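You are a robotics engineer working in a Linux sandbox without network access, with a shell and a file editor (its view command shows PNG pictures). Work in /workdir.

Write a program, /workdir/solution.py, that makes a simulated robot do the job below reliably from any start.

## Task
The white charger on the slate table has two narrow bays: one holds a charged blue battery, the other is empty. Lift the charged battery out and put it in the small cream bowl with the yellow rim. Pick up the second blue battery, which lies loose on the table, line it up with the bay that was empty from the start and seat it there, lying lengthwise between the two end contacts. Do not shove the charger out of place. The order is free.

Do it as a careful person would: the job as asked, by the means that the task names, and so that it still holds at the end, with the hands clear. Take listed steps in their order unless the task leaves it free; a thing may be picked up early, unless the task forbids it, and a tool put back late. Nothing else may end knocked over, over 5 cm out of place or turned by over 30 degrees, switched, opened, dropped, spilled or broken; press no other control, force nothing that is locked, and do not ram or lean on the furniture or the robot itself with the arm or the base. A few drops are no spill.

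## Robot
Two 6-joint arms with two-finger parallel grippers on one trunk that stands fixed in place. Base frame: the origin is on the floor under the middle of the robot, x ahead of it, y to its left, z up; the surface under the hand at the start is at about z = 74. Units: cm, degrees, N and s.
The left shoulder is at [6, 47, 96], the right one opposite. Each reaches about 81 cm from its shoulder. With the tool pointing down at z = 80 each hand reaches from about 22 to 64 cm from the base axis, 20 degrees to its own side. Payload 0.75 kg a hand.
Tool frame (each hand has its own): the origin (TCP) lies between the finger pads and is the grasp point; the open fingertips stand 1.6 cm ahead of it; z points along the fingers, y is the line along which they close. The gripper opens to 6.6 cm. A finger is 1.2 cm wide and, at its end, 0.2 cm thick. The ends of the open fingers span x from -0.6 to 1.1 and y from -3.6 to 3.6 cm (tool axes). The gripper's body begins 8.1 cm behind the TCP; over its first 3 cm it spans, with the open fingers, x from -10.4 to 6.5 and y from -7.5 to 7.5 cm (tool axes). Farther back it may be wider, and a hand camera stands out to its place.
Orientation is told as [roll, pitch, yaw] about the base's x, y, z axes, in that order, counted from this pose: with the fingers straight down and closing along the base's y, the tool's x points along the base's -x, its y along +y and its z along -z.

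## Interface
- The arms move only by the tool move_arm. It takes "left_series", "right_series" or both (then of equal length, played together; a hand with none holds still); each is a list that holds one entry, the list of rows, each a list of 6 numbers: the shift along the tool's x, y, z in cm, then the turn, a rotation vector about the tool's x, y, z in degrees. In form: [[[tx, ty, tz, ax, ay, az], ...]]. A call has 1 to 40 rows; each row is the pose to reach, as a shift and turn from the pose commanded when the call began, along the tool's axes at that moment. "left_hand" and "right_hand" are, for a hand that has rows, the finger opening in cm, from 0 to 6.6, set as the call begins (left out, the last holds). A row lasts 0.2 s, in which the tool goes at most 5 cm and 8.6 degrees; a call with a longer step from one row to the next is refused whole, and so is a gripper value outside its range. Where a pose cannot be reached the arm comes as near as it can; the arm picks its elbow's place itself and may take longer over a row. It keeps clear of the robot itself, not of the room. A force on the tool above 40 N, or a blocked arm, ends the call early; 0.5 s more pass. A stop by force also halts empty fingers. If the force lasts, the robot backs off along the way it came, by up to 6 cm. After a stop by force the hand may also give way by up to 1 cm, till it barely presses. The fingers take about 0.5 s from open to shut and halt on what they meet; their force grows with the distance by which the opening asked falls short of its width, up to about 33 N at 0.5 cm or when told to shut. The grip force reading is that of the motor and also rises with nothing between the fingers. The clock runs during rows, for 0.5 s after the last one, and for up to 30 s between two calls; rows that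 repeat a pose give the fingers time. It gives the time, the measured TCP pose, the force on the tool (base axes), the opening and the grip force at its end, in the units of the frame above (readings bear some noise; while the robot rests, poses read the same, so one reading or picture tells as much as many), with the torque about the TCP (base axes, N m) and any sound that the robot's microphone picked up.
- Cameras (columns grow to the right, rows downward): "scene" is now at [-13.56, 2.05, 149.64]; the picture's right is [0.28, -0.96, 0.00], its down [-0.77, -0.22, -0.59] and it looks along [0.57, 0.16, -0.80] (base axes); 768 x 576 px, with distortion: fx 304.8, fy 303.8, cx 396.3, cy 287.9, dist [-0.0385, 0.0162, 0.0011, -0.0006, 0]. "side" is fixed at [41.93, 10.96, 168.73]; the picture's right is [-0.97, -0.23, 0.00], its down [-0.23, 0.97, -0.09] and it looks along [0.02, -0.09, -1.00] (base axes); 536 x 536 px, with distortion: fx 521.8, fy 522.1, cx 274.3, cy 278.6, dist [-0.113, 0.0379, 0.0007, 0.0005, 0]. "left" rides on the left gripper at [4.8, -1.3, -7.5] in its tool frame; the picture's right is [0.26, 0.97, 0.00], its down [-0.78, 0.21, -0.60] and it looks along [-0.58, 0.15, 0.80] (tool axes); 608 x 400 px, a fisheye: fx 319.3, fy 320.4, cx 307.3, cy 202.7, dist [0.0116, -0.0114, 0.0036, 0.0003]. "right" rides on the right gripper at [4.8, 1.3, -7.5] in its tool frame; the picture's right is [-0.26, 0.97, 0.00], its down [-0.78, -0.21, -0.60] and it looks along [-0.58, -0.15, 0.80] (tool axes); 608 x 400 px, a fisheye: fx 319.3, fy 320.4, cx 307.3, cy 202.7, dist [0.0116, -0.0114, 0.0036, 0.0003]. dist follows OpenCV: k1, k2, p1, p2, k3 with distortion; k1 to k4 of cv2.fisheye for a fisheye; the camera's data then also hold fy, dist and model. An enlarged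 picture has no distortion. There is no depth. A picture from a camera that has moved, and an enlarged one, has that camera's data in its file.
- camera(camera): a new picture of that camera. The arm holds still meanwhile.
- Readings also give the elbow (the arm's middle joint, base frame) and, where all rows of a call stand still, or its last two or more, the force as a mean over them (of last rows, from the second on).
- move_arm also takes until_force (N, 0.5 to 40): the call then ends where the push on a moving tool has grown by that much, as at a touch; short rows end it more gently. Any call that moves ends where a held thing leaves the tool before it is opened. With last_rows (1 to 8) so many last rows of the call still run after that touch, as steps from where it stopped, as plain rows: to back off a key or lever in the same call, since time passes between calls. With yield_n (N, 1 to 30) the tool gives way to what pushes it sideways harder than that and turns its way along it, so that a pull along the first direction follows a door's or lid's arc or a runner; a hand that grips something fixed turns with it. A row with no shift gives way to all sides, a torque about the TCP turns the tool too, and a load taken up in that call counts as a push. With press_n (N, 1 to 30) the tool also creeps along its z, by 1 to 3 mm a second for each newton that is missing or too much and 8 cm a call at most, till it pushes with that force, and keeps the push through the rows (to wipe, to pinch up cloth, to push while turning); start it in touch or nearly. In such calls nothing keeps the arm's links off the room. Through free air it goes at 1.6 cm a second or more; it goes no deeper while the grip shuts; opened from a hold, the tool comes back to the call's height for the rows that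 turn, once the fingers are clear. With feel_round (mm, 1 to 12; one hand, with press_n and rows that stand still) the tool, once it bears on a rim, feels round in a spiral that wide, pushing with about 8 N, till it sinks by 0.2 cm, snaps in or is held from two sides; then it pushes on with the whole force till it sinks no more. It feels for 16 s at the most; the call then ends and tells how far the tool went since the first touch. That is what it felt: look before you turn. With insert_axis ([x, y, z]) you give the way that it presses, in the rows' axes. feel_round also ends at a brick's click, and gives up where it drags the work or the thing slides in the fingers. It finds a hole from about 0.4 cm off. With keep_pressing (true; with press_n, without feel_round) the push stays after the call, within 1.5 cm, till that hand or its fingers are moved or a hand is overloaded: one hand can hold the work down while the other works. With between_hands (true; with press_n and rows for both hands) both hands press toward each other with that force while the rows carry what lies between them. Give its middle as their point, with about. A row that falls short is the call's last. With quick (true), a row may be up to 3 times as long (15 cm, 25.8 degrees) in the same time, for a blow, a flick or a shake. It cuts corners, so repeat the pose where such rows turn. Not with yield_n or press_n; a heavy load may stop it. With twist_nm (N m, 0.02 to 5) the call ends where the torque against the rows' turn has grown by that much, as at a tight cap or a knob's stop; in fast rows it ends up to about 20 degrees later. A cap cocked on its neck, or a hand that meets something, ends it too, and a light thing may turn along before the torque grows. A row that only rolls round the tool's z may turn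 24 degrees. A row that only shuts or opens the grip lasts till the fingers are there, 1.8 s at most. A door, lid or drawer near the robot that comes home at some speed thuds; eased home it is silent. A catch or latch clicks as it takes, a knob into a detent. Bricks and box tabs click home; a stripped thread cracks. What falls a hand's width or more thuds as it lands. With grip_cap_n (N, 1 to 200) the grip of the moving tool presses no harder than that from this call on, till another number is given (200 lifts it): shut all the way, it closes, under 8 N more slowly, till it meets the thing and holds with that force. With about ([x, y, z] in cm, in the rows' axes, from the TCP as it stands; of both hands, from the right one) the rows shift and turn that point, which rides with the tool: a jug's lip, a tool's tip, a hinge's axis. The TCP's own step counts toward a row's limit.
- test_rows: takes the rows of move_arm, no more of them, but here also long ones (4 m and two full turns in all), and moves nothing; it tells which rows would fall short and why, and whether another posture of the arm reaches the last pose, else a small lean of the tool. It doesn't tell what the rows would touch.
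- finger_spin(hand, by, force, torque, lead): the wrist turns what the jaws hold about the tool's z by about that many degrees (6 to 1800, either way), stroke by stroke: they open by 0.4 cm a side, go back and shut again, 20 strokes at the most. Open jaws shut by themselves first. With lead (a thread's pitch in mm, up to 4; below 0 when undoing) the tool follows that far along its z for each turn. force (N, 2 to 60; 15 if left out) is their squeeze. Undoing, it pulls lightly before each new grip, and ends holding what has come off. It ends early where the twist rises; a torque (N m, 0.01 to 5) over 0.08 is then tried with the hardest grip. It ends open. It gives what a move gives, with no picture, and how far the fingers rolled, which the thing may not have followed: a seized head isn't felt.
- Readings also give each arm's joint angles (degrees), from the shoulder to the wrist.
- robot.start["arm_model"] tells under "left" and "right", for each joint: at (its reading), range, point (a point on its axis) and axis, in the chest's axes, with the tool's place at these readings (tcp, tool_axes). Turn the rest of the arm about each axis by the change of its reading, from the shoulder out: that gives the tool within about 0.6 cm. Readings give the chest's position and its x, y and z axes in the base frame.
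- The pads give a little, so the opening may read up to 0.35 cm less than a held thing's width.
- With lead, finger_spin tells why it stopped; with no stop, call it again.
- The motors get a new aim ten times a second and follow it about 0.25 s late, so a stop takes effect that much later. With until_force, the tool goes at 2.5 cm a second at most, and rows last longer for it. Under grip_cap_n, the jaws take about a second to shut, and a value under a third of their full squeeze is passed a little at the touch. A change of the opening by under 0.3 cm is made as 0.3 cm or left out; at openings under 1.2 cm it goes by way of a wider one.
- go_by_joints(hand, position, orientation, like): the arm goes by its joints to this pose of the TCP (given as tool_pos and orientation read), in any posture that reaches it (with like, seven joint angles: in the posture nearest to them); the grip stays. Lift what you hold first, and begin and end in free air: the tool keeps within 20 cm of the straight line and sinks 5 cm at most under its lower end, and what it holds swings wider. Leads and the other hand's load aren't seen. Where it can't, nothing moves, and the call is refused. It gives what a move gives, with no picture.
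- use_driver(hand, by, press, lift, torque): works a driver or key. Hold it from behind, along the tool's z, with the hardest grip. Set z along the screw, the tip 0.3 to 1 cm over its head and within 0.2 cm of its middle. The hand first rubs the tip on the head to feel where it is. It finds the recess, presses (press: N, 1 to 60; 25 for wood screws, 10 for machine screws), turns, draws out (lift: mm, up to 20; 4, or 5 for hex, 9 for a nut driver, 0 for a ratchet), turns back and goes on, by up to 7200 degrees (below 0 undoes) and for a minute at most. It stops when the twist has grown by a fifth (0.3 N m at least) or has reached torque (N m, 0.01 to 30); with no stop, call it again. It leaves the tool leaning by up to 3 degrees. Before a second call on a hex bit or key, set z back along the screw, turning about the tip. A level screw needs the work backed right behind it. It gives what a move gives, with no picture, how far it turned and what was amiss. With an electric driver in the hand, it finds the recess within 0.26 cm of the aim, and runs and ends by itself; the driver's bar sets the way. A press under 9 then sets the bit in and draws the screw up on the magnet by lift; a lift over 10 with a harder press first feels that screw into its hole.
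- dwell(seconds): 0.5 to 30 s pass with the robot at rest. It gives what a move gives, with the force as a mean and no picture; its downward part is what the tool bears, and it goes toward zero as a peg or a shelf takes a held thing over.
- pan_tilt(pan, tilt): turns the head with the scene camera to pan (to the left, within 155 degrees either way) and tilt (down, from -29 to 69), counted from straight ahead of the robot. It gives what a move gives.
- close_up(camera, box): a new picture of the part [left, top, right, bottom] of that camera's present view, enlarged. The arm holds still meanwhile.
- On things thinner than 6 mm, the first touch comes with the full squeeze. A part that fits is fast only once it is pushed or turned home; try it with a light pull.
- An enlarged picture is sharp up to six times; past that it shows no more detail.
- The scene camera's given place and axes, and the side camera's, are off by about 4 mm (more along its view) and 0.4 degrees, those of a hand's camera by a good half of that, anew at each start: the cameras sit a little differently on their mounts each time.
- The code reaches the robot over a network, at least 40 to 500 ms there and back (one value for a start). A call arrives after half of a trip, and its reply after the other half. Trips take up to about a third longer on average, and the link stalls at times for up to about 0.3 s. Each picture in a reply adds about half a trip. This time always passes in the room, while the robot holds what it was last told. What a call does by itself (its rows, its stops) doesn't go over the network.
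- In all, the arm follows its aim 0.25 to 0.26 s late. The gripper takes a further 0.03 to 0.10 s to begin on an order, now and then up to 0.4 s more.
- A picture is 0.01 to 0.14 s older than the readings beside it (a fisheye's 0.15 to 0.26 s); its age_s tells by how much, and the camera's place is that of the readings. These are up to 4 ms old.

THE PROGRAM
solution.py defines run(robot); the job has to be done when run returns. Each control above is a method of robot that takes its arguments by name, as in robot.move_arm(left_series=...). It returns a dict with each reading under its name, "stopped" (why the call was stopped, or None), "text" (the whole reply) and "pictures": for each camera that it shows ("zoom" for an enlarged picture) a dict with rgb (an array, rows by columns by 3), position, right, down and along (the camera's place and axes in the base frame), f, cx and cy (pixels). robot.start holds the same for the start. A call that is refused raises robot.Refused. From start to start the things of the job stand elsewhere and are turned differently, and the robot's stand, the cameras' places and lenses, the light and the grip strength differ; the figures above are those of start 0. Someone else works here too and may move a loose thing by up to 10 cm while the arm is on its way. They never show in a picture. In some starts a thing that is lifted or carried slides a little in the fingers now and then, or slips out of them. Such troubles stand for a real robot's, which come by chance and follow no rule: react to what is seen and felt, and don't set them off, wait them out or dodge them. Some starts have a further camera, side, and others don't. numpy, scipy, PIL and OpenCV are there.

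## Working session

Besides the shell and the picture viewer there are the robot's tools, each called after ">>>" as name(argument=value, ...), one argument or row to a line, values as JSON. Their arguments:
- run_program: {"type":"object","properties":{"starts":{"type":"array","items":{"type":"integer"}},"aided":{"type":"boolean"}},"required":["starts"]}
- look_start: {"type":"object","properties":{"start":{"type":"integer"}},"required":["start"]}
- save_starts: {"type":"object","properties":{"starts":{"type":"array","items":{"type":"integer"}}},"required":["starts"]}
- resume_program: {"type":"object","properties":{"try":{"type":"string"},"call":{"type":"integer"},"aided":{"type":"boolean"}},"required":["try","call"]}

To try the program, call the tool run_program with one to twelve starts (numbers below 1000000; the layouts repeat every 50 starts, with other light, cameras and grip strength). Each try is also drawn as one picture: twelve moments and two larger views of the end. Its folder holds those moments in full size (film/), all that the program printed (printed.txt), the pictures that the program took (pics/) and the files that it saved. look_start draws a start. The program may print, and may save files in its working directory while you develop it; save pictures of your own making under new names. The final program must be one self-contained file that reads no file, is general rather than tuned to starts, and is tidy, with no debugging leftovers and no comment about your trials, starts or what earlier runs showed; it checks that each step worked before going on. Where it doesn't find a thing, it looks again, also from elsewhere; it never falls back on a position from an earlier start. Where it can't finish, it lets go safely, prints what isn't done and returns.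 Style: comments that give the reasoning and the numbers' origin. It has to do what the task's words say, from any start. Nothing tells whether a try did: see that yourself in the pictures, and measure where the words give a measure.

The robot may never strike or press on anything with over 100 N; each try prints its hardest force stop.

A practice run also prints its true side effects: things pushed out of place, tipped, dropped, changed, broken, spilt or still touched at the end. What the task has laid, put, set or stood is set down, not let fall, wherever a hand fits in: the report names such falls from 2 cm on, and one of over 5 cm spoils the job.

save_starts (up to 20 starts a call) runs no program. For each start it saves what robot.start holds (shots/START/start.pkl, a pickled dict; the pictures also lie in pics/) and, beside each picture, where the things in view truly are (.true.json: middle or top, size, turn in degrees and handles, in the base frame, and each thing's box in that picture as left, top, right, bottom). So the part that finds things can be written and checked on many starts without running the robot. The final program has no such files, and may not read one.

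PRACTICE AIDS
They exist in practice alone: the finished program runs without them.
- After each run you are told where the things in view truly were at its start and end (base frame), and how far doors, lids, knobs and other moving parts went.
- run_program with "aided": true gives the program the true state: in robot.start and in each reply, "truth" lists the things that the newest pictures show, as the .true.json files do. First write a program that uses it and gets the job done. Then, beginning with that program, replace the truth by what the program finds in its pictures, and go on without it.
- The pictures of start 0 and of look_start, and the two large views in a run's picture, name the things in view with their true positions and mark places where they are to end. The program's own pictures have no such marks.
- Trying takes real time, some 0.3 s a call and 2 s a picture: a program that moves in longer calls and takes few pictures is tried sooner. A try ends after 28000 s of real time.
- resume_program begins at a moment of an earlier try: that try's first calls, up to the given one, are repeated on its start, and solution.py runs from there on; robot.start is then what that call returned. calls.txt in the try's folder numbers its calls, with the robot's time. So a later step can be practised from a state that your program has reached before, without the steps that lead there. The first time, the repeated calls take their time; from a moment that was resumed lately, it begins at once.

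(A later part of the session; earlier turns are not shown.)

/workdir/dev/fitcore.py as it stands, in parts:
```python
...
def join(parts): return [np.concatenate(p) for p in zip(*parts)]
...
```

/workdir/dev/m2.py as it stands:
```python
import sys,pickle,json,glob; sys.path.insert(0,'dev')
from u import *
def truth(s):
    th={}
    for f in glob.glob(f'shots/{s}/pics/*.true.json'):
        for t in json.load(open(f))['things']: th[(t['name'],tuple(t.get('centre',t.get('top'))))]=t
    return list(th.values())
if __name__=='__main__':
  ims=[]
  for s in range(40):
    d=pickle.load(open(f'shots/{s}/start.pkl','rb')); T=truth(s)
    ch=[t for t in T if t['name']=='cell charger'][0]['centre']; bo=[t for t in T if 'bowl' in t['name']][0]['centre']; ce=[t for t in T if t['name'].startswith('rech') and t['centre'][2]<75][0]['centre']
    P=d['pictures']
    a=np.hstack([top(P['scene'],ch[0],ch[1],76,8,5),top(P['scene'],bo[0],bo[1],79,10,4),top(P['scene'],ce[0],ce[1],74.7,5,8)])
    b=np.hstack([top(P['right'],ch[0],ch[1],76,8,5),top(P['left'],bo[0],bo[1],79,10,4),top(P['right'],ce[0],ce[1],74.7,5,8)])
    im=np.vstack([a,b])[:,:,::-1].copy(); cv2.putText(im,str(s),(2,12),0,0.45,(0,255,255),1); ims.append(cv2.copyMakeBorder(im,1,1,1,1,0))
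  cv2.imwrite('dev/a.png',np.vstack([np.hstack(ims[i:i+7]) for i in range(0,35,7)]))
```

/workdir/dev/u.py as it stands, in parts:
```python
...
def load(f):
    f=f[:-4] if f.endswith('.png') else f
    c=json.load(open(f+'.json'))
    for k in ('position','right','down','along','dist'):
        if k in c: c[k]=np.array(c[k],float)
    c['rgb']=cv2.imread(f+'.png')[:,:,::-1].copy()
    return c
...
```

```bash
cd /workdir && cat dev/t_plan.py; awk '$1>45 && $1<120' runs/015_start16/dev.txt | cut -c1-200 | grep "watch\|inch\|move\|SEAT" | head -70
```

```text
import sys,pickle,time; sys.path.insert(0,'dev')
import glob
exec('\n'.join(open(f).read() for f in sorted(glob.glob('src/[a-z]_*.py'))))
from m2 import truth
np.set_printoptions(precision=1,suppress=True,linewidth=200)
class Rb: pass
def desc(job,plan,goals,cell):
    if plan is None: return 'None'
    arm,grip,roll=plan; c,g=job.cheapest(arm,grip,goals); h=g@inv(grip); hp=rolled(cell,roll)@inv(grip)
    return f"{arm.name[0]} p{np.degrees(np.arcsin(grip[2,0]*-np.sign(grip[0,0]))):.0f} r{roll:.0f} q{arm.joints_for(hp).round().astype(int)} -> {g[:2,3]} h{heading(g[:3,0]):.0f} r{np.degrees(np.arcsin(g[2,1])):.0f} c{c:.1f} q{arm.joints_for(h).round().astype(int)}",g
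for s in map(int,sys.argv[1:]):
    d=pickle.load(open(f'shots/{s}/start.pkl','rb')); T=truth(s); r=Rb(); r.start=d; job=Job(r)
    ch=[t for t in T if t['name']=='cell charger'][0]['centre']; bo=[t for t in T if 'bowl' in t['name']][0]['centre']; ce=[t for t in T if t['name'].startswith('rech') and t['centre'][2]<75][0]
    job.charger=level([*ch[:2],76],0); job.bowl=level([*bo[:2],74],0); job.bay=level([BAY_X,BAY_Y,CELL_R],0)
    cell=level(ce['centre'],ce['yaw']+90); t0=time.time()
    p=job.plan(cell,job.bay_goals()); print(s,'loose',desc(job,p,job.bay_goals(),cell)[0])
    cell=job.charger@level([BAY_X,-BAY_Y,CELL_R],0); p=job.plan(cell,job.bowl_goals())
    if p is None:
        sp=job.table_goals(); p=job.plan(cell,sp); t,cell2=desc(job,p,sp,cell); print('   relay',t); cell=cell2; p=job.plan(cell,job.bowl_goals())
    print('   bowl',desc(job,p,job.bowl_goals(),cell)[0],f'{time.time()-t0:.1f}s')
  53.7     fit#29 charger 171/173 [45.23 -9.92 76.03] h0.2 t0.0 moved [ 0.00 -0.05  0.03 -0.05 -0.01  0.04]
  53.7     fit#30 charger 104/104 [45.61 -9.91 76.19] h0.2 t-0.1 moved [ 0.38 -0.05  0.19 -0.30  0.07  0.02]
  53.7     fit#30 cell 72/98 [46.45 -7.70 79.88] h0.4 t-0.1 moved [ 0.01  0.00 -0.04 -0.00  0.08  0.02]
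  53.7     fit#30 cell 72/98 [46.45 -7.70 79.88] h0.4 t-0.1 moved [ 0.01  0.00 -0.04 -0.00  0.08  0.02]
  53.7     fit#29 cell2 104/153 [46.41 -7.69 79.95] h0.5 t0.1 moved [-0.04  0.01  0.06  0.00 -0.21  0.05]
  53.7   watch in bay frame [-0.37 -0.03  3.23] h0.3 t0.1 held [ 0.01 -0.01 -0.46] [-0.97  0.00  0.26] 
  57.3   move right err [-0.00  0.02  0.02 -0.22  0.22 -0.19] 
  57.3     fit#32 charger 175/175 [45.23 -9.86 76.00] h0.1 t-0.0 moved [-0.00  0.00  0.00 -0.05  0.03  0.00]
  57.3     fit#33 charger 99/99 [45.22 -9.86 75.99] h0.1 t-0.1 moved [-0.01  0.01 -0.01  0.14  0.05 -0.07]
  57.3     fit#33 cell 74/98 [47.07 -7.36 78.89] h-0.3 t0.5 moved [ 0.03 -0.00 -0.05  0.00  0.28 -0.37]
  57.3     fit#33 cell 74/98 [47.07 -7.36 78.89] h-0.3 t0.5 moved [ 0.03 -0.00 -0.05  0.00  0.28 -0.37]
  57.3     fit#32 cell2 106/147 [47.02 -7.34 78.94] h-0.4 t0.0 moved [-0.05  0.02  0.06  0.00  0.44 -0.05]
  57.3   watch in bay frame [ 0.24  0.32  2.23] h-0.5 t0.0 held [ 0.03  0.00 -0.47] [-0.96 -0.01  0.27] 
  60.4   inch right S err [ 0.18  0.21  0.00  0.44  0.40 -0.44] dz 0.41 F [ 1.60  3.00  8.40] 
  60.4     fit#35 charger 148/173 [45.25 -9.87 75.99] h0.2 t-0.1 moved [ 0.02 -0.00 -0.01 -0.16  0.08  0.02]
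  60.4     fit#36 charger 101/101 [45.24 -9.85 75.99] h0.2 t0.0 moved [ 0.01  0.01 -0.01  0.29 -0.03  0.03]
  60.4     fit#36 cell 76/98 [47.06 -7.43 77.74] h0.2 t0.7 moved [ 0.06 -0.02 -0.06 -0.00 -1.01  0.52]
  60.4     fit#36 cell 76/98 [47.06 -7.43 77.74] h0.2 t0.7 moved [ 0.06 -0.02 -0.06 -0.00 -1.01  0.52]
  60.4     fit#35 cell2 96/142 [47.00 -7.46 77.81] h-0.6 t0.3 moved [-0.06 -0.02  0.07  0.01  0.37 -0.82]
  60.4   watch in bay frame [ 0.22  0.21  1.10] h-0.8 t0.3 held [ 0.02 -0.04 -0.49] [-0.97 -0.01  0.26] 
  62.8   inch right S err [ 0.21  0.17  0.00  0.32 -0.28 -0.75] dz 0.38 F [-0.60  0.20  8.60] 
  62.8     fit#38 charger 146/173 [45.27 -9.89 76.01] h0.1 t0.0 moved [ 0.04 -0.02  0.01 -0.00 -0.02  0.00]
  62.8     fit#39 charger 101/101 [45.24 -9.87 75.99] h0.1 t0.0 moved [ 0.01 -0.00 -0.01  0.07 -0.01  0.00]
  62.8     fit#39 cell 83/98 [47.07 -7.43 77.72] h-0.3 t1.0 moved [ 0.05  0.02 -0.07 -0.01 -0.61  0.30]
  62.8     fit#39 cell 83/98 [47.07 -7.43 77.72] h-0.3 t1.0 moved [ 0.05  0.02 -0.07 -0.01 -0.61  0.30]
  62.8     fit#38 cell2 99/142 [47.01 -7.43 77.79] h-1.2 t0.9 moved [-0.05  0.00  0.07  0.02  0.11 -0.84]
  62.8   watch in bay frame [ 0.24  0.24  1.08] h-1.3 t0.9 held [ 0.02 -0.02 -0.49] [-0.97 -0.02  0.25] 
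  65.2   inch right S err [ 0.22  0.21  0.00  0.40 -0.78 -1.27] dz 0.37 F [-1.00 -0.20  8.40] 
  65.2     fit#41 charger 148/173 [45.23 -9.87 76.00] h0.1 t-0.0 moved [ 0.00  0.00  0.00 -0.02  0.02 -0.00]
  65.2     fit#42 charger 101/101 [45.23 -9.86 76.00] h0.2 t-0.0 moved [-0.00  0.01  0.00 -0.05  0.02  0.02]
  65.2     fit#42 cell 81/98 [47.08 -7.43 77.70] h-0.5 t1.5 moved [ 0.05 -0.01 -0.07 -0.02 -0.59  0.65]
  65.2     fit#42 cell 81/98 [47.08 -7.43 77.70] h-0.5 t1.5 moved [ 0.05 -0.01 -0.07 -0.02 -0.59  0.65]
  65.2     fit#41 cell2 96/142 [47.02 -7.43 77.77] h-1.2 t1.3 moved [-0.05  0.00  0.07  0.02  0.23 -0.72]
  65.2   watch in bay frame [ 0.25  0.23  1.06] h-1.4 t1.3 held [ 0.02 -0.02 -0.49] [-0.97 -0.02  0.24] 
  67.5   inch right S err [ 0.23  0.19  0.00  0.44 -1.15 -1.26] dz 0.38 F [-7.90 -7.00  5.50] 
  67.5     fit#44 charger 147/173 [45.23 -9.87 76.00] h0.1 t0.0 moved [ 0.00 -0.00  0.00 -0.00 -0.02 -0.00]
  67.5     fit#45 charger 101/101 [45.24 -9.86 76.02] h0.2 t0.0 moved [ 0.01  0.01  0.02  0.00 -0.03  0.04]
  67.5     fit#45 cell 80/98 [47.08 -7.44 77.69] h-0.4 t1.7 moved [ 0.06 -0.00 -0.07 -0.03 -0.51  0.77]
  67.5     fit#45 cell 80/98 [47.08 -7.44 77.69] h-0.4 t1.7 moved [ 0.06 -0.00 -0.07 -0.03 -0.51  0.77]
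  67.5     fit#44 cell2 101/142 [47.03 -7.43 77.76] h-1.1 t1.6 moved [-0.05  0.01  0.07  0.02  0.14 -0.68]
  67.5   watch in bay frame [ 0.26  0.23  1.05] h-1.2 t1.6 held [ 0.02 -0.02 -0.49] [-0.97 -0.02  0.24] 
  69.9   inch right S err [ 0.24  0.19  0.00  0.34 -1.44 -1.22] dz 0.37 F [-4.00 -4.90  6.50] 
  69.9     fit#47 charger 145/173 [45.24 -9.87 76.00] h0.1 t0.0 moved [ 0.01 -0.00 -0.00  0.01 -0.01  0.00]
  69.9     fit#48 charger 101/101 [45.23 -9.87 76.01] h0.1 t-0.0 moved [ 0.00 -0.00  0.01 -0.07  0.04 -0.00]
  69.9     fit#48 cell 85/98 [47.09 -7.44 77.69] h-0.4 t1.9 moved [ 0.05 -0.01 -0.07 -0.03 -0.30  0.74]
  69.9     fit#48 cell 85/98 [47.09 -7.44 77.69] h-0.4 t1.9 moved [ 0.05 -0.01 -0.07 -0.03 -0.30  0.74]
  69.9     fit#47 cell2 100/142 [47.04 -7.43 77.76] h-0.9 t1.6 moved [-0.05  0.01  0.07  0.02  0.25 -0.59]
  69.9   watch in bay frame [ 0.26  0.23  1.05] h-1.1 t1.6 held [ 0.02 -0.02 -0.49] [-0.97 -0.02  0.24] 
  72.3   inch right S err [ 0.25  0.20  0.00  0.45 -1.61 -1.08] dz 0.36 F [-4.50 -4.60  6.90] 
  72.3     fit#50 charger 150/173 [45.21 -9.85 75.98] h0.1 t-0.1 moved [-0.02  0.02 -0.02  0.07  0.09 -0.02]
  72.3     fit#51 charger 101/101 [45.24 -9.86 75.99] h0.1 t0.0 moved [ 0.01  0.00 -0.01  0.06 -0.04 -0.01]
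  72.3     fit#51 cell 84/98 [47.09 -7.45 77.69] h-0.3 t1.9 moved [ 0.05 -0.01 -0.07 -0.02 -0.23  0.61]
  72.3     fit#51 cell 84/98 [47.09 -7.45 77.69] h-0.3 t1.9 moved [ 0.05 -0.01 -0.07 -0.02 -0.23  0.61]
  72.3     fit#50 cell2 107/142 [47.04 -7.44 77.75] h-0.8 t1.7 moved [-0.05  0.01  0.06  0.02  0.20 -0.44]
  72.3   watch in bay frame [ 0.27  0.22  1.04] h-0.9 t1.7 held [ 0.02 -0.02 -0.49] [-0.97 -0.01  0.24] 
  75.7   move right err [ 0.09  0.12  0.28  0.00 -0.06 -0.11] 
  75.7     fit#53 charger 175/175 [45.23 -9.87 76.01] h0.1 t0.1 moved [-0.00  0.00  0.01  0.14 -0.14  0.01]
  75.7     fit#54 charger 95/95 [45.22 -9.89 76.02] h0.0 t-0.1 moved [-0.01 -0.02  0.02 -0.39  0.06 -0.12]
  75.7     fit#54 cell 80/98 [47.20 -7.23 79.12] h0.8 t1.4 moved [ 0.05 -0.00 -0.07 -0.01 -0.40  0.64]
  75.7     fit#54 cell 80/98 [47.20 -7.23 79.12] h0.8 t1.4 moved [ 0.05 -0.00 -0.07 -0.01 -0.40  0.64]
  75.7     fit#53 cell2 108/150 [47.16 -7.22 79.18] h0.8 t1.1 moved [-0.04  0.00  0.05 -0.01  0.32  0.04]
  75.7   watch in bay frame [ 0.39  0.44  2.46] h0.7 t1.1 held [ 0.01 -0.02 -0.47] [-0.97 -0.00  0.24] 
  78.8   inch right S err [ 0.14  0.12  0.00  0.54 -0.19  0.79] dz 0.09 F [ 2.50  2.50  5.00] 
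  78.8     fit#56 charger 145/175 [45.20 -9.85 76.00] h0.1 t-0.1 moved [-0.03  0.02  0.00 -0.09  0.07 -0.01]
  78.8     fit#57 charger 102/102 [45.23 -9.85 75.98] h0.2 t0.1 moved [-0.00  0.02 -0.02  0.36 -0.07  0.09]
  78.8     fit#57 cell 84/98 [46.93 -7.60 77.42] h0.7 t0.3 moved [ 0.04 -0.00 -0.05  0.00 -0.29 -0.17]
  78.8     fit#57 cell 84/98 [46.93 -7.60 77.42] h0.7 t0.3 moved [ 0.04 -0.00 -0.05  0.00 -0.29 -0.17]
  78.8     fit#56 cell2 96/142 [46.90 -7.60 77.46] h0.5 t0.2 moved [-0.03  0.00  0.04 -0.00  0.14 -0.21]
  78.8   watch in bay frame [ 0.13  0.07  0.75] h0.3 t0.2 held [ 0.01 -0.03 -0.46] [-0.97 -0.01  0.23] 
  84.1   inch right SW err [ 0.02  0.05  0.45  0.73 -0.48  0.18] dz 0.45 F [ 7.30  8.40 -5.90] 
```

```bash
cd /workdir && cat dev/t_mv.py; python3 dev/t_mv.py runs/015_start16 50 80; for r in runs/014* runs/015*; do echo $r; grep "watch in" $r/dev.txt | cut -c29-62 | tr '\n' '|'; echo; done
```

```text
import pickle,sys,numpy as np
np.set_printoptions(precision=2,suppress=True,linewidth=220,floatmode='fixed',sign=' ')
M=pickle.load(open(sys.argv[1]+'/dev.pkl','rb'))['moves']
for name,q0,a0,g,a1,q1,t0,t1 in M[int(sys.argv[2]):int(sys.argv[3])]:
    f=lambda v:' '.join(f'{x:5.2f}' if abs(x)<9.9 else f'{x:5.0f}' for x in v)
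    print(f'{t0:5.0f} {name[0]} n{len(g):2d} want',f(g[-1]-q0),'| err',f(q1-g[-1]),'| lag',f(a1-q1))
runs/014_start0
[-0.34  0.15  3.49] h-0.3 t0.2 hel|[ 0.10  0.26  2.29] h0.4 t0.9 held|[ 0.24  0.22  2.20] h-0.5 t0.2 hel|[ 0.05 -0.00  0.68] h-0.1 t3.0 hel|
runs/014_start13
[-0.39  0.28  3.48] h-1.2 t-0.3 he|[ 0.21  0.36  2.33] h-0.2 t2.2 hel|[ 0.01 -0.12  0.32] h0.7 t1.3 held|
runs/014_start14
[-0.09  0.34  3.68] h0.9 t-0.9 hel|[ 0.19  0.29  2.12] h0.2 t1.0 held|[-0.20 -0.12  0.50] h-0.5 t0.5 hel|
runs/014_start17
[-0.22  0.02  3.37] h1.3 t-0.6 hel|[ 0.08  0.22  1.77] h0.0 t2.0 held|[-0.18 -0.10  0.56] h-1.0 t0.7 hel|
runs/014_start18
[-0.21 -0.08  3.49] h-178.9 t1.5 h|[ 0.14  0.21  2.02] h179.9 t-1.9 h|[-0.19 -0.10  0.58] h179.3 t0.2 he|
runs/014_start2
[-0.25 -0.05  3.55] h180.0 t2.4 he|[ 0.03  0.10  1.66] h179.5 t-0.3 h|[-0.13 -0.09  0.78] h179.7 t1.4 he|
runs/014_start4
[-0.16 -0.04  3.50] h-0.3 t-0.2 he|[ 0.15  0.20  2.14] h-0.4 t0.5 hel|[-0.09 -0.06  0.81] h-0.7 t-2.5 he|
runs/014_start8
[-0.34 -0.10  3.33] h-2.3 t0.3 hel|[ 0.19  0.13  2.16] h0.4 t0.2 held|[ 0.12  0.09  1.00] h0.6 t-0.8 hel|[ 0.09  0.05  0.86] h0.8 t-0.8 hel|
runs/015_start10
[-0.36  0.39  3.62] h-0.1 t-0.1 he|[ 0.29  0.33  2.29] h-0.8 t0.4 hel|[ 0.17  0.10  1.08] h0.4 t2.1 held|[ 0.14  0.07  0.90] h0.5 t1.2 held|
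runs/015_start11
[ 0.04  0.11  3.61] h-0.6 t-0.6 he|[ 0.14  0.23  1.87] h0.1 t2.9 held|[-0.12  0.06  0.73] h-0.4 t0.6 hel|
runs/015_start12
[-0.18  0.11  3.35] h-0.7 t-1.1 he|[ 0.19  0.30  1.94] h-0.5 t1.5 hel|[-0.02 -0.03  0.54] h-0.2 t0.9 hel|
runs/015_start15
[-0.44  0.14  3.31] h0.4 t0.7 held|[ 0.16  0.23  2.19] h0.0 t0.0 held|[ 0.21  0.30  2.14] h0.3 t0.8 held|[ 0.10  0.09  0.96] h-0.4 t-0.2 he|
runs/015_start16
[-0.37 -0.03  3.23] h0.3 t0.1 held|[ 0.24  0.32  2.23] h-0.5 t0.0 hel|[ 0.22  0.21  1.10] h-0.8 t0.3 hel|[ 0.24  0.24  1.08] h-1.3 t0.9 hel|[ 0.25  0.23  1.06] h-1.4 t1.3 hel|[ 0.26  0.23  1.05] h-1.2 t1.6 hel|[ 0.26  0.23  1.05] h-1.1 t1.6 hel|[ 0.27  0.22  1.04] h-0.9 t1.7 hel|[ 0.39  0.44  2.46] h0.7 t1.1 held|[ 0.13  0.07  0.75] h0.3 t0.2 held|
runs/015_start19
[-0.32  0.15  3.61] h-0.6 t0.1 hel|[ 0.09  0.13  1.64] h0.1 t0.3 held|[-0.12 -0.00  0.64] h0.0 t-0.4 hel|
runs/015_start20
[-0.26 -0.09  3.02] h-0.7 t0.1 hel|[ 0.17  0.20  1.88] h0.2 t0.8 held|[ 0.13  0.03  0.85] h0.2 t0.5 held|
runs/015_start21
[-0.19  0.08  3.79] h-179.8 t2.3 h|[ 0.27  0.22  2.08] h179.4 t-0.7 h|[-0.02 -0.05  0.95] h179.2 t1.0 he|
runs/015_start22

runs/015_start23
[-0.28  0.11  3.44] h0.1 t0.5 held|[ 0.16  0.16  1.85] h-0.0 t0.9 hel|[ 0.06 -0.11  0.63] h0.2 t0.1 held|
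runs/015_start24
[-0.06  0.04  3.52] h-1.2 t-0.3 he|[ 0.13  0.17  1.79] h0.4 t0.4 held|[-0.08 -0.11  0.55] h1.9 t4.9 held|
runs/015_start9
[-0.33  0.23  3.53] h0.2 t-0.7 hel|[ 0.16  0.23  1.94] h0.2 t0.7 held|[ 0.01  0.02  0.72] h0.5 t0.3 held|
```

```bash
cd /workdir && cat > dev/t_sink.py <<'E'
import pickle,sys,re,numpy as np
f=lambda v:' '.join(f'{x:5.2f}' if abs(x)<9.9 else f'{x:5.0f}' for x in v)
for run in sys.argv[1:]:
    M=pickle.load(open(run+'/dev.pkl','rb'))['moves']; T=open(run+'/dev.txt').read().splitlines()
    W=[(float(l.split()[0]),l[29:58]) for l in T if 'watch in' in l]
    if not W: continue
    print(run); ev=[(t+0.01,'      '+s) for t,s in W[1:4]]
    for name,q0,a0,g,a1,q1,t0,t1 in M:
        if W[0][0]<=t0 and t1<=W[min(3,len(W)-1)][0]: ev.append((t1,f'{t0:4.0f} n{len(g):2d} want '+f(g[-1]-q0)+' | err '+f(q1-g[-1])+' | lag '+f(a1-q1)))
    for t,s in sorted(ev): print(s)
E
python3 dev/t_sink.py runs/014_start{14,17,18,8} runs/015_start{10,16,20,15,19}
```

```text
runs/014_start14
  90 n 9 want  0.20  1.01  1.71 -3.41 -3.54  3.70 | err  0.00  0.09 -0.11 -0.09 -0.16  0.10 | lag  0.12 -0.59  0.14 -0.11 -0.09  0.12
       0.19  0.29  2.12] h0.2 t1.0 
  94 n 5 want  0.00  1.35  0.00  0.00  0.00  0.00 | err  0.00 -0.15  0.50 -0.20 -0.10  0.50 | lag  0.12 -0.33 -0.36  0.09  0.01 -0.38
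      -0.20 -0.12  0.50] h-0.5 t0.5
runs/014_start17
  55 n 8 want  0.16  1.15  0.72 -1.66 -3.23  2.58 | err  0.04 -0.05 -0.02  0.16  0.43 -0.28 | lag  0.11 -0.43  0.07 -0.32 -0.68  0.50
  59 n 2 want  0.00  0.00  0.00 -0.24 -0.37  0.35 | err  0.00  0.00  0.00  0.14  0.37 -0.35 | lag  0.11 -0.43  0.07 -0.38 -0.73  0.64
  60 n 2 want  0.00  0.00  0.00 -0.22 -0.39  0.38 | err  0.00  0.10  0.00  0.22  0.39 -0.38 | lag  0.11 -0.53  0.07 -0.46 -0.76  0.71
  61 n 3 want  0.00  0.00  0.00 -0.23 -0.48  0.39 | err  0.00  0.20  0.30  0.33 -0.32 -0.39 | lag  0.11 -0.73 -0.23 -0.56  0.01  0.68
  63 n 3 want  0.00  0.00  0.00 -0.30  0.02  0.42 | err  0.00  0.00  0.00  0.30 -0.02 -0.42 | lag  0.11 -0.73 -0.23 -0.55  0.01  0.69
  64 n 3 want  0.00  0.00  0.00 -0.30  0.02  0.42 | err  0.00  0.00  0.00  0.20 -0.02 -0.42 | lag  0.11 -0.73 -0.23 -0.45  0.01  0.70
       0.08  0.22  1.77] h0.0 t2.0 
  66 n 4 want  0.00  0.91  0.00  0.00  0.00  0.00 | err  0.10 -0.01  0.40 -0.40 -0.10  0.90 | lag  0.01 -0.44 -0.63 -0.05  0.11 -0.20
      -0.18 -0.10  0.56] h-1.0 t0.7
runs/014_start18
  58 n 9 want  0.30  0.90  1.89 -2.83 -5.03  3.59 | err  0.00  0.20  0.01  0.13 -0.07  0.11 | lag  0.15 -0.70  0.01 -0.33 -0.18  0.12
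       0.14  0.21  2.02] h179.9 t-1
  63 n 4 want  0.00  1.09  0.00  0.00  0.00  0.00 | err  0.10  0.01  0.30 -0.70 -0.20  0.60 | lag  0.05 -0.49 -0.29  0.37  0.02 -0.48
      -0.19 -0.10  0.58] h179.3 t0.
runs/014_start8
  60 n 8 want -0.30  1.94 -1.24  0.43 -1.43 -2.71 | err -0.10  0.06 -0.06  0.17  0.13 -0.29 | lag -0.02 -0.51 -0.66 -0.00 -0.36  0.07
       0.19  0.13  2.16] h0.4 t0.2 
  63 n 5 want  0.00  1.42  0.00  0.00  0.00  0.00 | err  0.00 -0.32  0.10  0.00 -0.80  0.00 | lag -0.02 -0.08 -0.76 -0.00  0.44  0.07
       0.12  0.09  1.00] h0.6 t-0.8
  66 n 2 want  0.00  0.25  0.00  0.00  0.00  0.00 | err  0.00 -0.15  0.10  0.00 -0.10  0.00 | lag -0.02 -0.17 -0.86 -0.00  0.54  0.07
       0.09  0.05  0.86] h0.8 t-0.8
runs/015_start10
  67 n 9 want -0.33  1.82 -0.31 -1.80 -1.57  1.48 | err -0.07 -0.32  0.11  0.40 -0.33 -0.08 | lag -0.06 -0.15 -0.84 -0.57  0.10  0.28
  70 n 3 want  0.00  0.00  0.00 -0.46  0.05  0.21 | err  0.00  0.30 -0.30  0.06  0.25  0.29 | lag -0.06 -0.45 -0.54 -0.30 -0.06 -0.08
       0.29  0.33  2.29] h-0.8 t0.4
  72 n 5 want  0.00  1.49  0.00  0.00  0.00  0.00 | err  0.00 -0.19  0.00 -0.40 -0.20  0.10 | lag -0.06 -0.26 -0.54  0.10  0.14 -0.18
       0.17  0.10  1.08] h0.4 t2.1 
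  75 n 2 want  0.00  0.27  0.00  0.00  0.00  0.00 | err  0.00 -0.17  0.10  0.00 -0.10  0.10 | lag -0.06 -0.23 -0.64  0.10  0.24 -0.28
       0.14  0.07  0.90] h0.5 t1.2 
runs/015_start16
  54 n 8 want -0.26  1.53 -0.58 -0.39 -2.07  0.72 | err -0.04  0.17 -0.42  0.09  0.57 -0.02 | lag -0.11 -0.57 -0.33 -0.28 -0.78  0.23
       0.24  0.32  2.23] h-0.5 t0.0
  57 n 6 want  0.00  1.61  0.00  0.00  0.00  0.00 | err -0.10 -0.41  0.00  0.00 -0.90  0.00 | lag -0.01  0.04 -0.33 -0.28  0.12  0.23
       0.22  0.21  1.10] h-0.8 t0.3
  60 n 2 want  0.00  0.37  0.00  0.00  0.00  0.00 | err  0.00 -0.37  0.00  0.00 -0.10  0.00 | lag -0.01  0.11 -0.33 -0.28  0.22  0.23
       0.24  0.24  1.08] h-1.3 t0.9
runs/015_start20
  69 n 7 want -0.36  0.94  0.14  0.14 -2.79 -0.41 | err  0.06  0.06  0.36  0.06  0.39  0.11 | lag -0.18 -0.49 -0.33  0.11 -0.64 -0.33
  73 n 4 want  0.00  0.00  0.00 -0.28 -0.89  0.20 | err -0.10  0.10  0.00  0.08  0.09 -0.00 | lag -0.08 -0.59 -0.33 -0.26 -0.36  0.21
       0.17  0.20  1.88] h0.2 t0.8 
  75 n 4 want  0.00  1.04  0.00  0.00  0.00  0.00 | err  0.00 -0.14  0.10 -0.40 -0.60  0.10 | lag -0.08 -0.27 -0.43  0.14  0.24  0.11
       0.13  0.03  0.85] h0.2 t0.5 
runs/015_start15
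  59 n 8 want -0.67  1.49 -0.50  0.51 -2.08 -0.02 | err  0.07 -0.09  0.10  0.09  0.08 -0.58 | lag -0.22 -0.35 -0.85  0.11 -0.29  0.01
       0.16  0.23  2.19] h0.0 t0.0 
  62 n 2 want  0.00  0.00  0.00 -0.17 -0.27  0.16 | err -0.10  0.30 -0.50  0.07  0.27  0.14 | lag -0.12 -0.65 -0.35 -0.27 -0.54  0.08
  64 n 3 want  0.00  0.00  0.00  0.30  0.25 -0.55 | err  0.00  0.00  0.00  0.30 -0.05 -0.25 | lag -0.12 -0.65 -0.35 -0.10  0.21  0.03
  66 n 2 want  0.00  0.00  0.00 -0.27 -0.06  0.27 | err  0.00  0.00  0.00  0.07  0.06  0.13 | lag -0.12 -0.65 -0.35 -0.27 -0.29  0.09
       0.21  0.30  2.14] h0.3 t0.8 
  68 n 5 want  0.00  1.30  0.00  0.00  0.00  0.00 | err -0.10 -0.10  0.00 -0.10 -0.30  0.00 | lag -0.02 -0.30 -0.35 -0.17  0.01  0.09
       0.10  0.09  0.96] h-0.4 t-0.
runs/015_start19
  71 n 9 want -0.32  1.49  0.14 -0.30 -2.64 -0.37 | err  0.02  0.21  0.16 -0.00  0.64 -0.03 | lag -0.15 -0.64 -0.14 -0.16 -0.86 -0.17
  76 n 4 want  0.00  0.00  0.00  0.12 -0.93  0.06 | err -0.10  0.10  0.20 -0.02  0.03 -0.06 | lag -0.05 -0.74 -0.34  0.21 -0.32  0.26
       0.09  0.13  1.64] h0.1 t0.3 
  78 n 4 want  0.00  0.89  0.00  0.00  0.00  0.00 | err  0.00  0.01  0.00  0.30 -0.20  0.30 | lag -0.05 -0.42 -0.34 -0.09 -0.12 -0.04
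      -0.12 -0.00  0.64] h0.0 t-0.4
```

```bash
cd /workdir && grep -H "TROUBLE\|STOPPED" runs/014*/dev.txt runs/015*/dev.txt runs/012*/dev.txt runs/011*/dev.txt | grep -v "start22\|015_start15" | cut -c1-220; for r in runs/014* runs/015*; do echo -n "$r "; grep "check_hold" $r/dev.txt | sed 's/.*held \[\([^]]*\)\] axis \[\([^]]*\)\].*/\1 \2/' | awk '{printf "(%.1f %.1f %.0f) ", $1,$3,$6*57}'; echo; done
```

```text
runs/014_start13/dev.txt:  31.8 TROUBLE Trouble('the cell is not where it was expected')
runs/014_start2/dev.txt:  32.9 TROUBLE Trouble('the cell is not where it was expected')
runs/015_start12/dev.txt:  39.6 TROUBLE Trouble('the cell is not where it was expected')
runs/015_start19/dev.txt: 150.8 TROUBLE Trouble('the cell is not where it was expected')
runs/012_start0/dev.txt:  72.7 STOPPED stopped in row 4 (right hand): the force on the tool passed its limit at 40 N (the readings are from after the stop); the commanded pose is now the measured one
runs/012_start0/dev.txt:  97.5 TROUBLE Trouble('the right arm was stopped: stopped in row 4 (right hand): the force on the tool passed its limit at 40 N (the readings are from after the stop); the commanded pose is now t
runs/012_start2/dev.txt:  19.1 TROUBLE Trouble('there is not one cell in a bay and one on the table')
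runs/012_start2/dev.txt:  31.6 TROUBLE Trouble('there is not one cell in a bay and one on the table')
runs/012_start2/dev.txt:  44.0 TROUBLE Trouble('there is not one cell in a bay and one on the table')
runs/012_start2/dev.txt:  56.6 TROUBLE Trouble('there is not one cell in a bay and one on the table')
runs/012_start2/dev.txt:  69.2 TROUBLE Trouble('there is not one cell in a bay and one on the table')
runs/012_start2/dev.txt:  81.8 TROUBLE Trouble('there is not one cell in a bay and one on the table')
runs/012_start2/dev.txt:  94.3 TROUBLE Trouble('there is not one cell in a bay and one on the table')
runs/012_start2/dev.txt: 106.8 TROUBLE Trouble('there is not one cell in a bay and one on the table')
runs/012_start4/dev.txt: 108.4 STOPPED stopped in row 4 (left hand): the held thing left the tool; the commanded pose is now the measured one
runs/012_start4/dev.txt: 109.4 TROUBLE Trouble('the left arm was stopped: stopped in row 4 (left hand): the held thing left the tool; the commanded pose is now the measured one')
runs/012_start4/dev.txt: 136.3 TROUBLE Trouble('the right arm cannot reach along its way')
runs/012_start4/dev.txt: 161.8 TROUBLE Trouble('the right arm cannot reach along its way')
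runs/012_start4/dev.txt: 187.4 TROUBLE Trouble('the right arm cannot reach along its way')
runs/012_start4/dev.txt: 213.0 TROUBLE Trouble('the right arm cannot reach along its way')
runs/012_start8/dev.txt:  16.8 TROUBLE Trouble('the left arm cannot reach its goal')
runs/012_start8/dev.txt:  16.8 TROUBLE Trouble('the left arm cannot reach its goal')
runs/012_start8/dev.txt:  16.8 TROUBLE Trouble('the left arm cannot reach its goal')
runs/012_start8/dev.txt:  16.8 TROUBLE Trouble('the left arm cannot reach its goal')
runs/012_start8/dev.txt:  16.8 TROUBLE Trouble('the left arm cannot reach its goal')
runs/012_start8/dev.txt:  16.8 TROUBLE Trouble('the left arm cannot reach its goal')
runs/012_start8/dev.txt:  16.8 TROUBLE Trouble('the left arm cannot reach its goal')
runs/012_start8/dev.txt:  16.8 TROUBLE Trouble('the left arm cannot reach its goal')
runs/011_start7/dev.txt:  50.4 STOPPED stopped in row 9 (right hand): the held thing left the tool; the commanded pose is now the measured one
runs/011_start7/dev.txt:  51.4 TROUBLE Trouble('the right arm was stopped: stopped in row 9 (right hand): the held thing left the tool; the commanded pose is now the measured one')
runs/014_start0 (0.2 -0.1 28) (0.2 -0.1 28) (0.2 -0.1 28) (0.2 -0.1 28) (0.2 -0.1 28) (0.2 0.3 28) (0.2 0.2 28) 
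runs/014_start13 (0.3 -0.0 28) (0.3 0.0 29) (0.3 0.0 28) (0.2 0.2 27) (0.2 0.1 28) (0.3 0.1 28) 
runs/014_start14 (-0.0 0.1 24) (-0.0 0.2 25) (-0.0 0.2 25) (-0.1 0.3 25) (0.4 0.0 36) (0.5 0.2 36) (0.1 -0.5 -6) (0.2 0.2 -1) 
runs/014_start17 (0.1 -0.3 19) (0.1 -0.3 19) (0.1 -0.3 19) (0.1 -0.2 18) (0.2 0.1 24) (0.2 0.2 25) (0.2 -0.6 11) (0.3 -0.4 9) 
runs/014_start18 (-0.0 -0.3 -22) (0.0 -0.4 -23) (-0.1 -0.2 -19) (-0.0 -0.3 -21) (0.1 0.3 27) (0.2 0.3 27) 
runs/014_start2 (0.1 -0.2 -27) (0.1 -0.2 -28) (0.0 -0.1 -27) (0.1 -0.3 -28) (0.2 0.1 28) (0.0 0.5 27) 
runs/014_start4 (0.1 -0.1 36) (0.1 -0.1 36) (0.1 -0.1 36) (0.3 -0.3 38) (0.3 0.2 28) (0.3 0.2 28) 
runs/014_start8 (0.1 -0.4 15) (0.1 -0.3 15) (0.1 -0.3 14) (0.1 -0.3 15) (0.1 -0.3 15) (0.0 -0.0 10) (-0.0 0.0 10) (0.2 -0.3 10) (0.2 -0.3 10) 
runs/015_start10 (0.1 -0.3 32) (0.1 -0.3 32) (0.1 -0.3 32) (0.1 -0.3 32) (0.1 -0.3 32) (0.1 0.1 24) (0.2 0.1 24) (0.1 -0.3 -3) (0.1 -0.3 -2) 
runs/015_start11 (-0.0 -0.2 19) (-0.0 -0.2 19) (-0.0 -0.2 19) (-0.1 -0.1 18) (-0.2 -0.4 16) (-0.2 -0.4 16) (0.0 -0.3 -5) (-0.0 -0.3 -3) 
runs/015_start12 (-0.0 -0.4 14) (-0.1 -0.4 14) (-0.0 -0.4 14) (-0.1 -0.2 13) (-0.1 -0.1 5) (-0.1 -0.1 5) (-0.1 -0.6 5) (-0.1 -0.6 5) 
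runs/015_start15 (0.0 -0.3 19) (-0.0 -0.3 19) (-0.0 -0.3 19) (-0.0 -0.3 19) (0.0 -0.3 20) (0.1 0.0 15) (0.1 -0.0 15) 
runs/015_start16 (-0.0 -0.4 15) (-0.0 -0.4 15) (-0.0 -0.4 15) (-0.0 -0.4 14) (-0.0 -0.4 14) (-0.0 -0.4 14) (-0.0 -0.4 14) (-0.0 -0.4 13) (-0.0 -0.4 13) (-0.0 -0.4 13) (-0.0 -0.4 13) (0.1 -0.1 11) (0.1 -0.1 11) (-0.0 -0.5 11) (-0.0 -0.5 11) 
runs/015_start19 (0.2 -0.4 15) (0.2 -0.4 15) (0.2 -0.4 15) (0.1 -0.3 15) (0.3 -0.1 14) (0.3 -0.0 13) (-0.1 0.1 -14) (-0.0 0.5 -9) 
runs/015_start20 (-0.0 -0.4 20) (-0.0 -0.4 20) (-0.0 -0.4 19) (-0.0 -0.4 19) (0.3 -0.1 11) (0.2 -0.0 10) (0.3 0.2 -1) (0.5 -0.1 2) 
runs/015_start21 (-0.0 -0.3 -22) (-0.0 -0.3 -23) (0.0 -0.4 -23) (0.0 -0.4 -24) (0.1 0.1 24) (0.1 0.1 24) (0.0 -0.4 -5) (-0.0 -0.3 -2) 
runs/015_start22 
runs/015_start23 (0.1 -0.4 20) (0.1 -0.4 20) (0.1 -0.4 21) (0.1 -0.3 20) (0.1 -0.0 10) (0.1 0.0 10) (0.0 -0.4 5) (0.1 -0.2 5) 
runs/015_start24 (0.3 -0.1 28) (0.3 0.1 28) (0.3 0.1 28) (0.2 0.0 25) (0.2 0.1 24) (0.2 0.2 25) (0.1 -0.5 -5) (0.1 -0.2 -3) 
runs/015_start9 (0.1 -0.3 33) (0.1 -0.2 32) (0.1 -0.2 33) (0.1 -0.2 32) (0.2 0.1 25) (0.2 0.1 25) (-0.1 -0.5 -5) (-0.1 -0.5 -4) 
```

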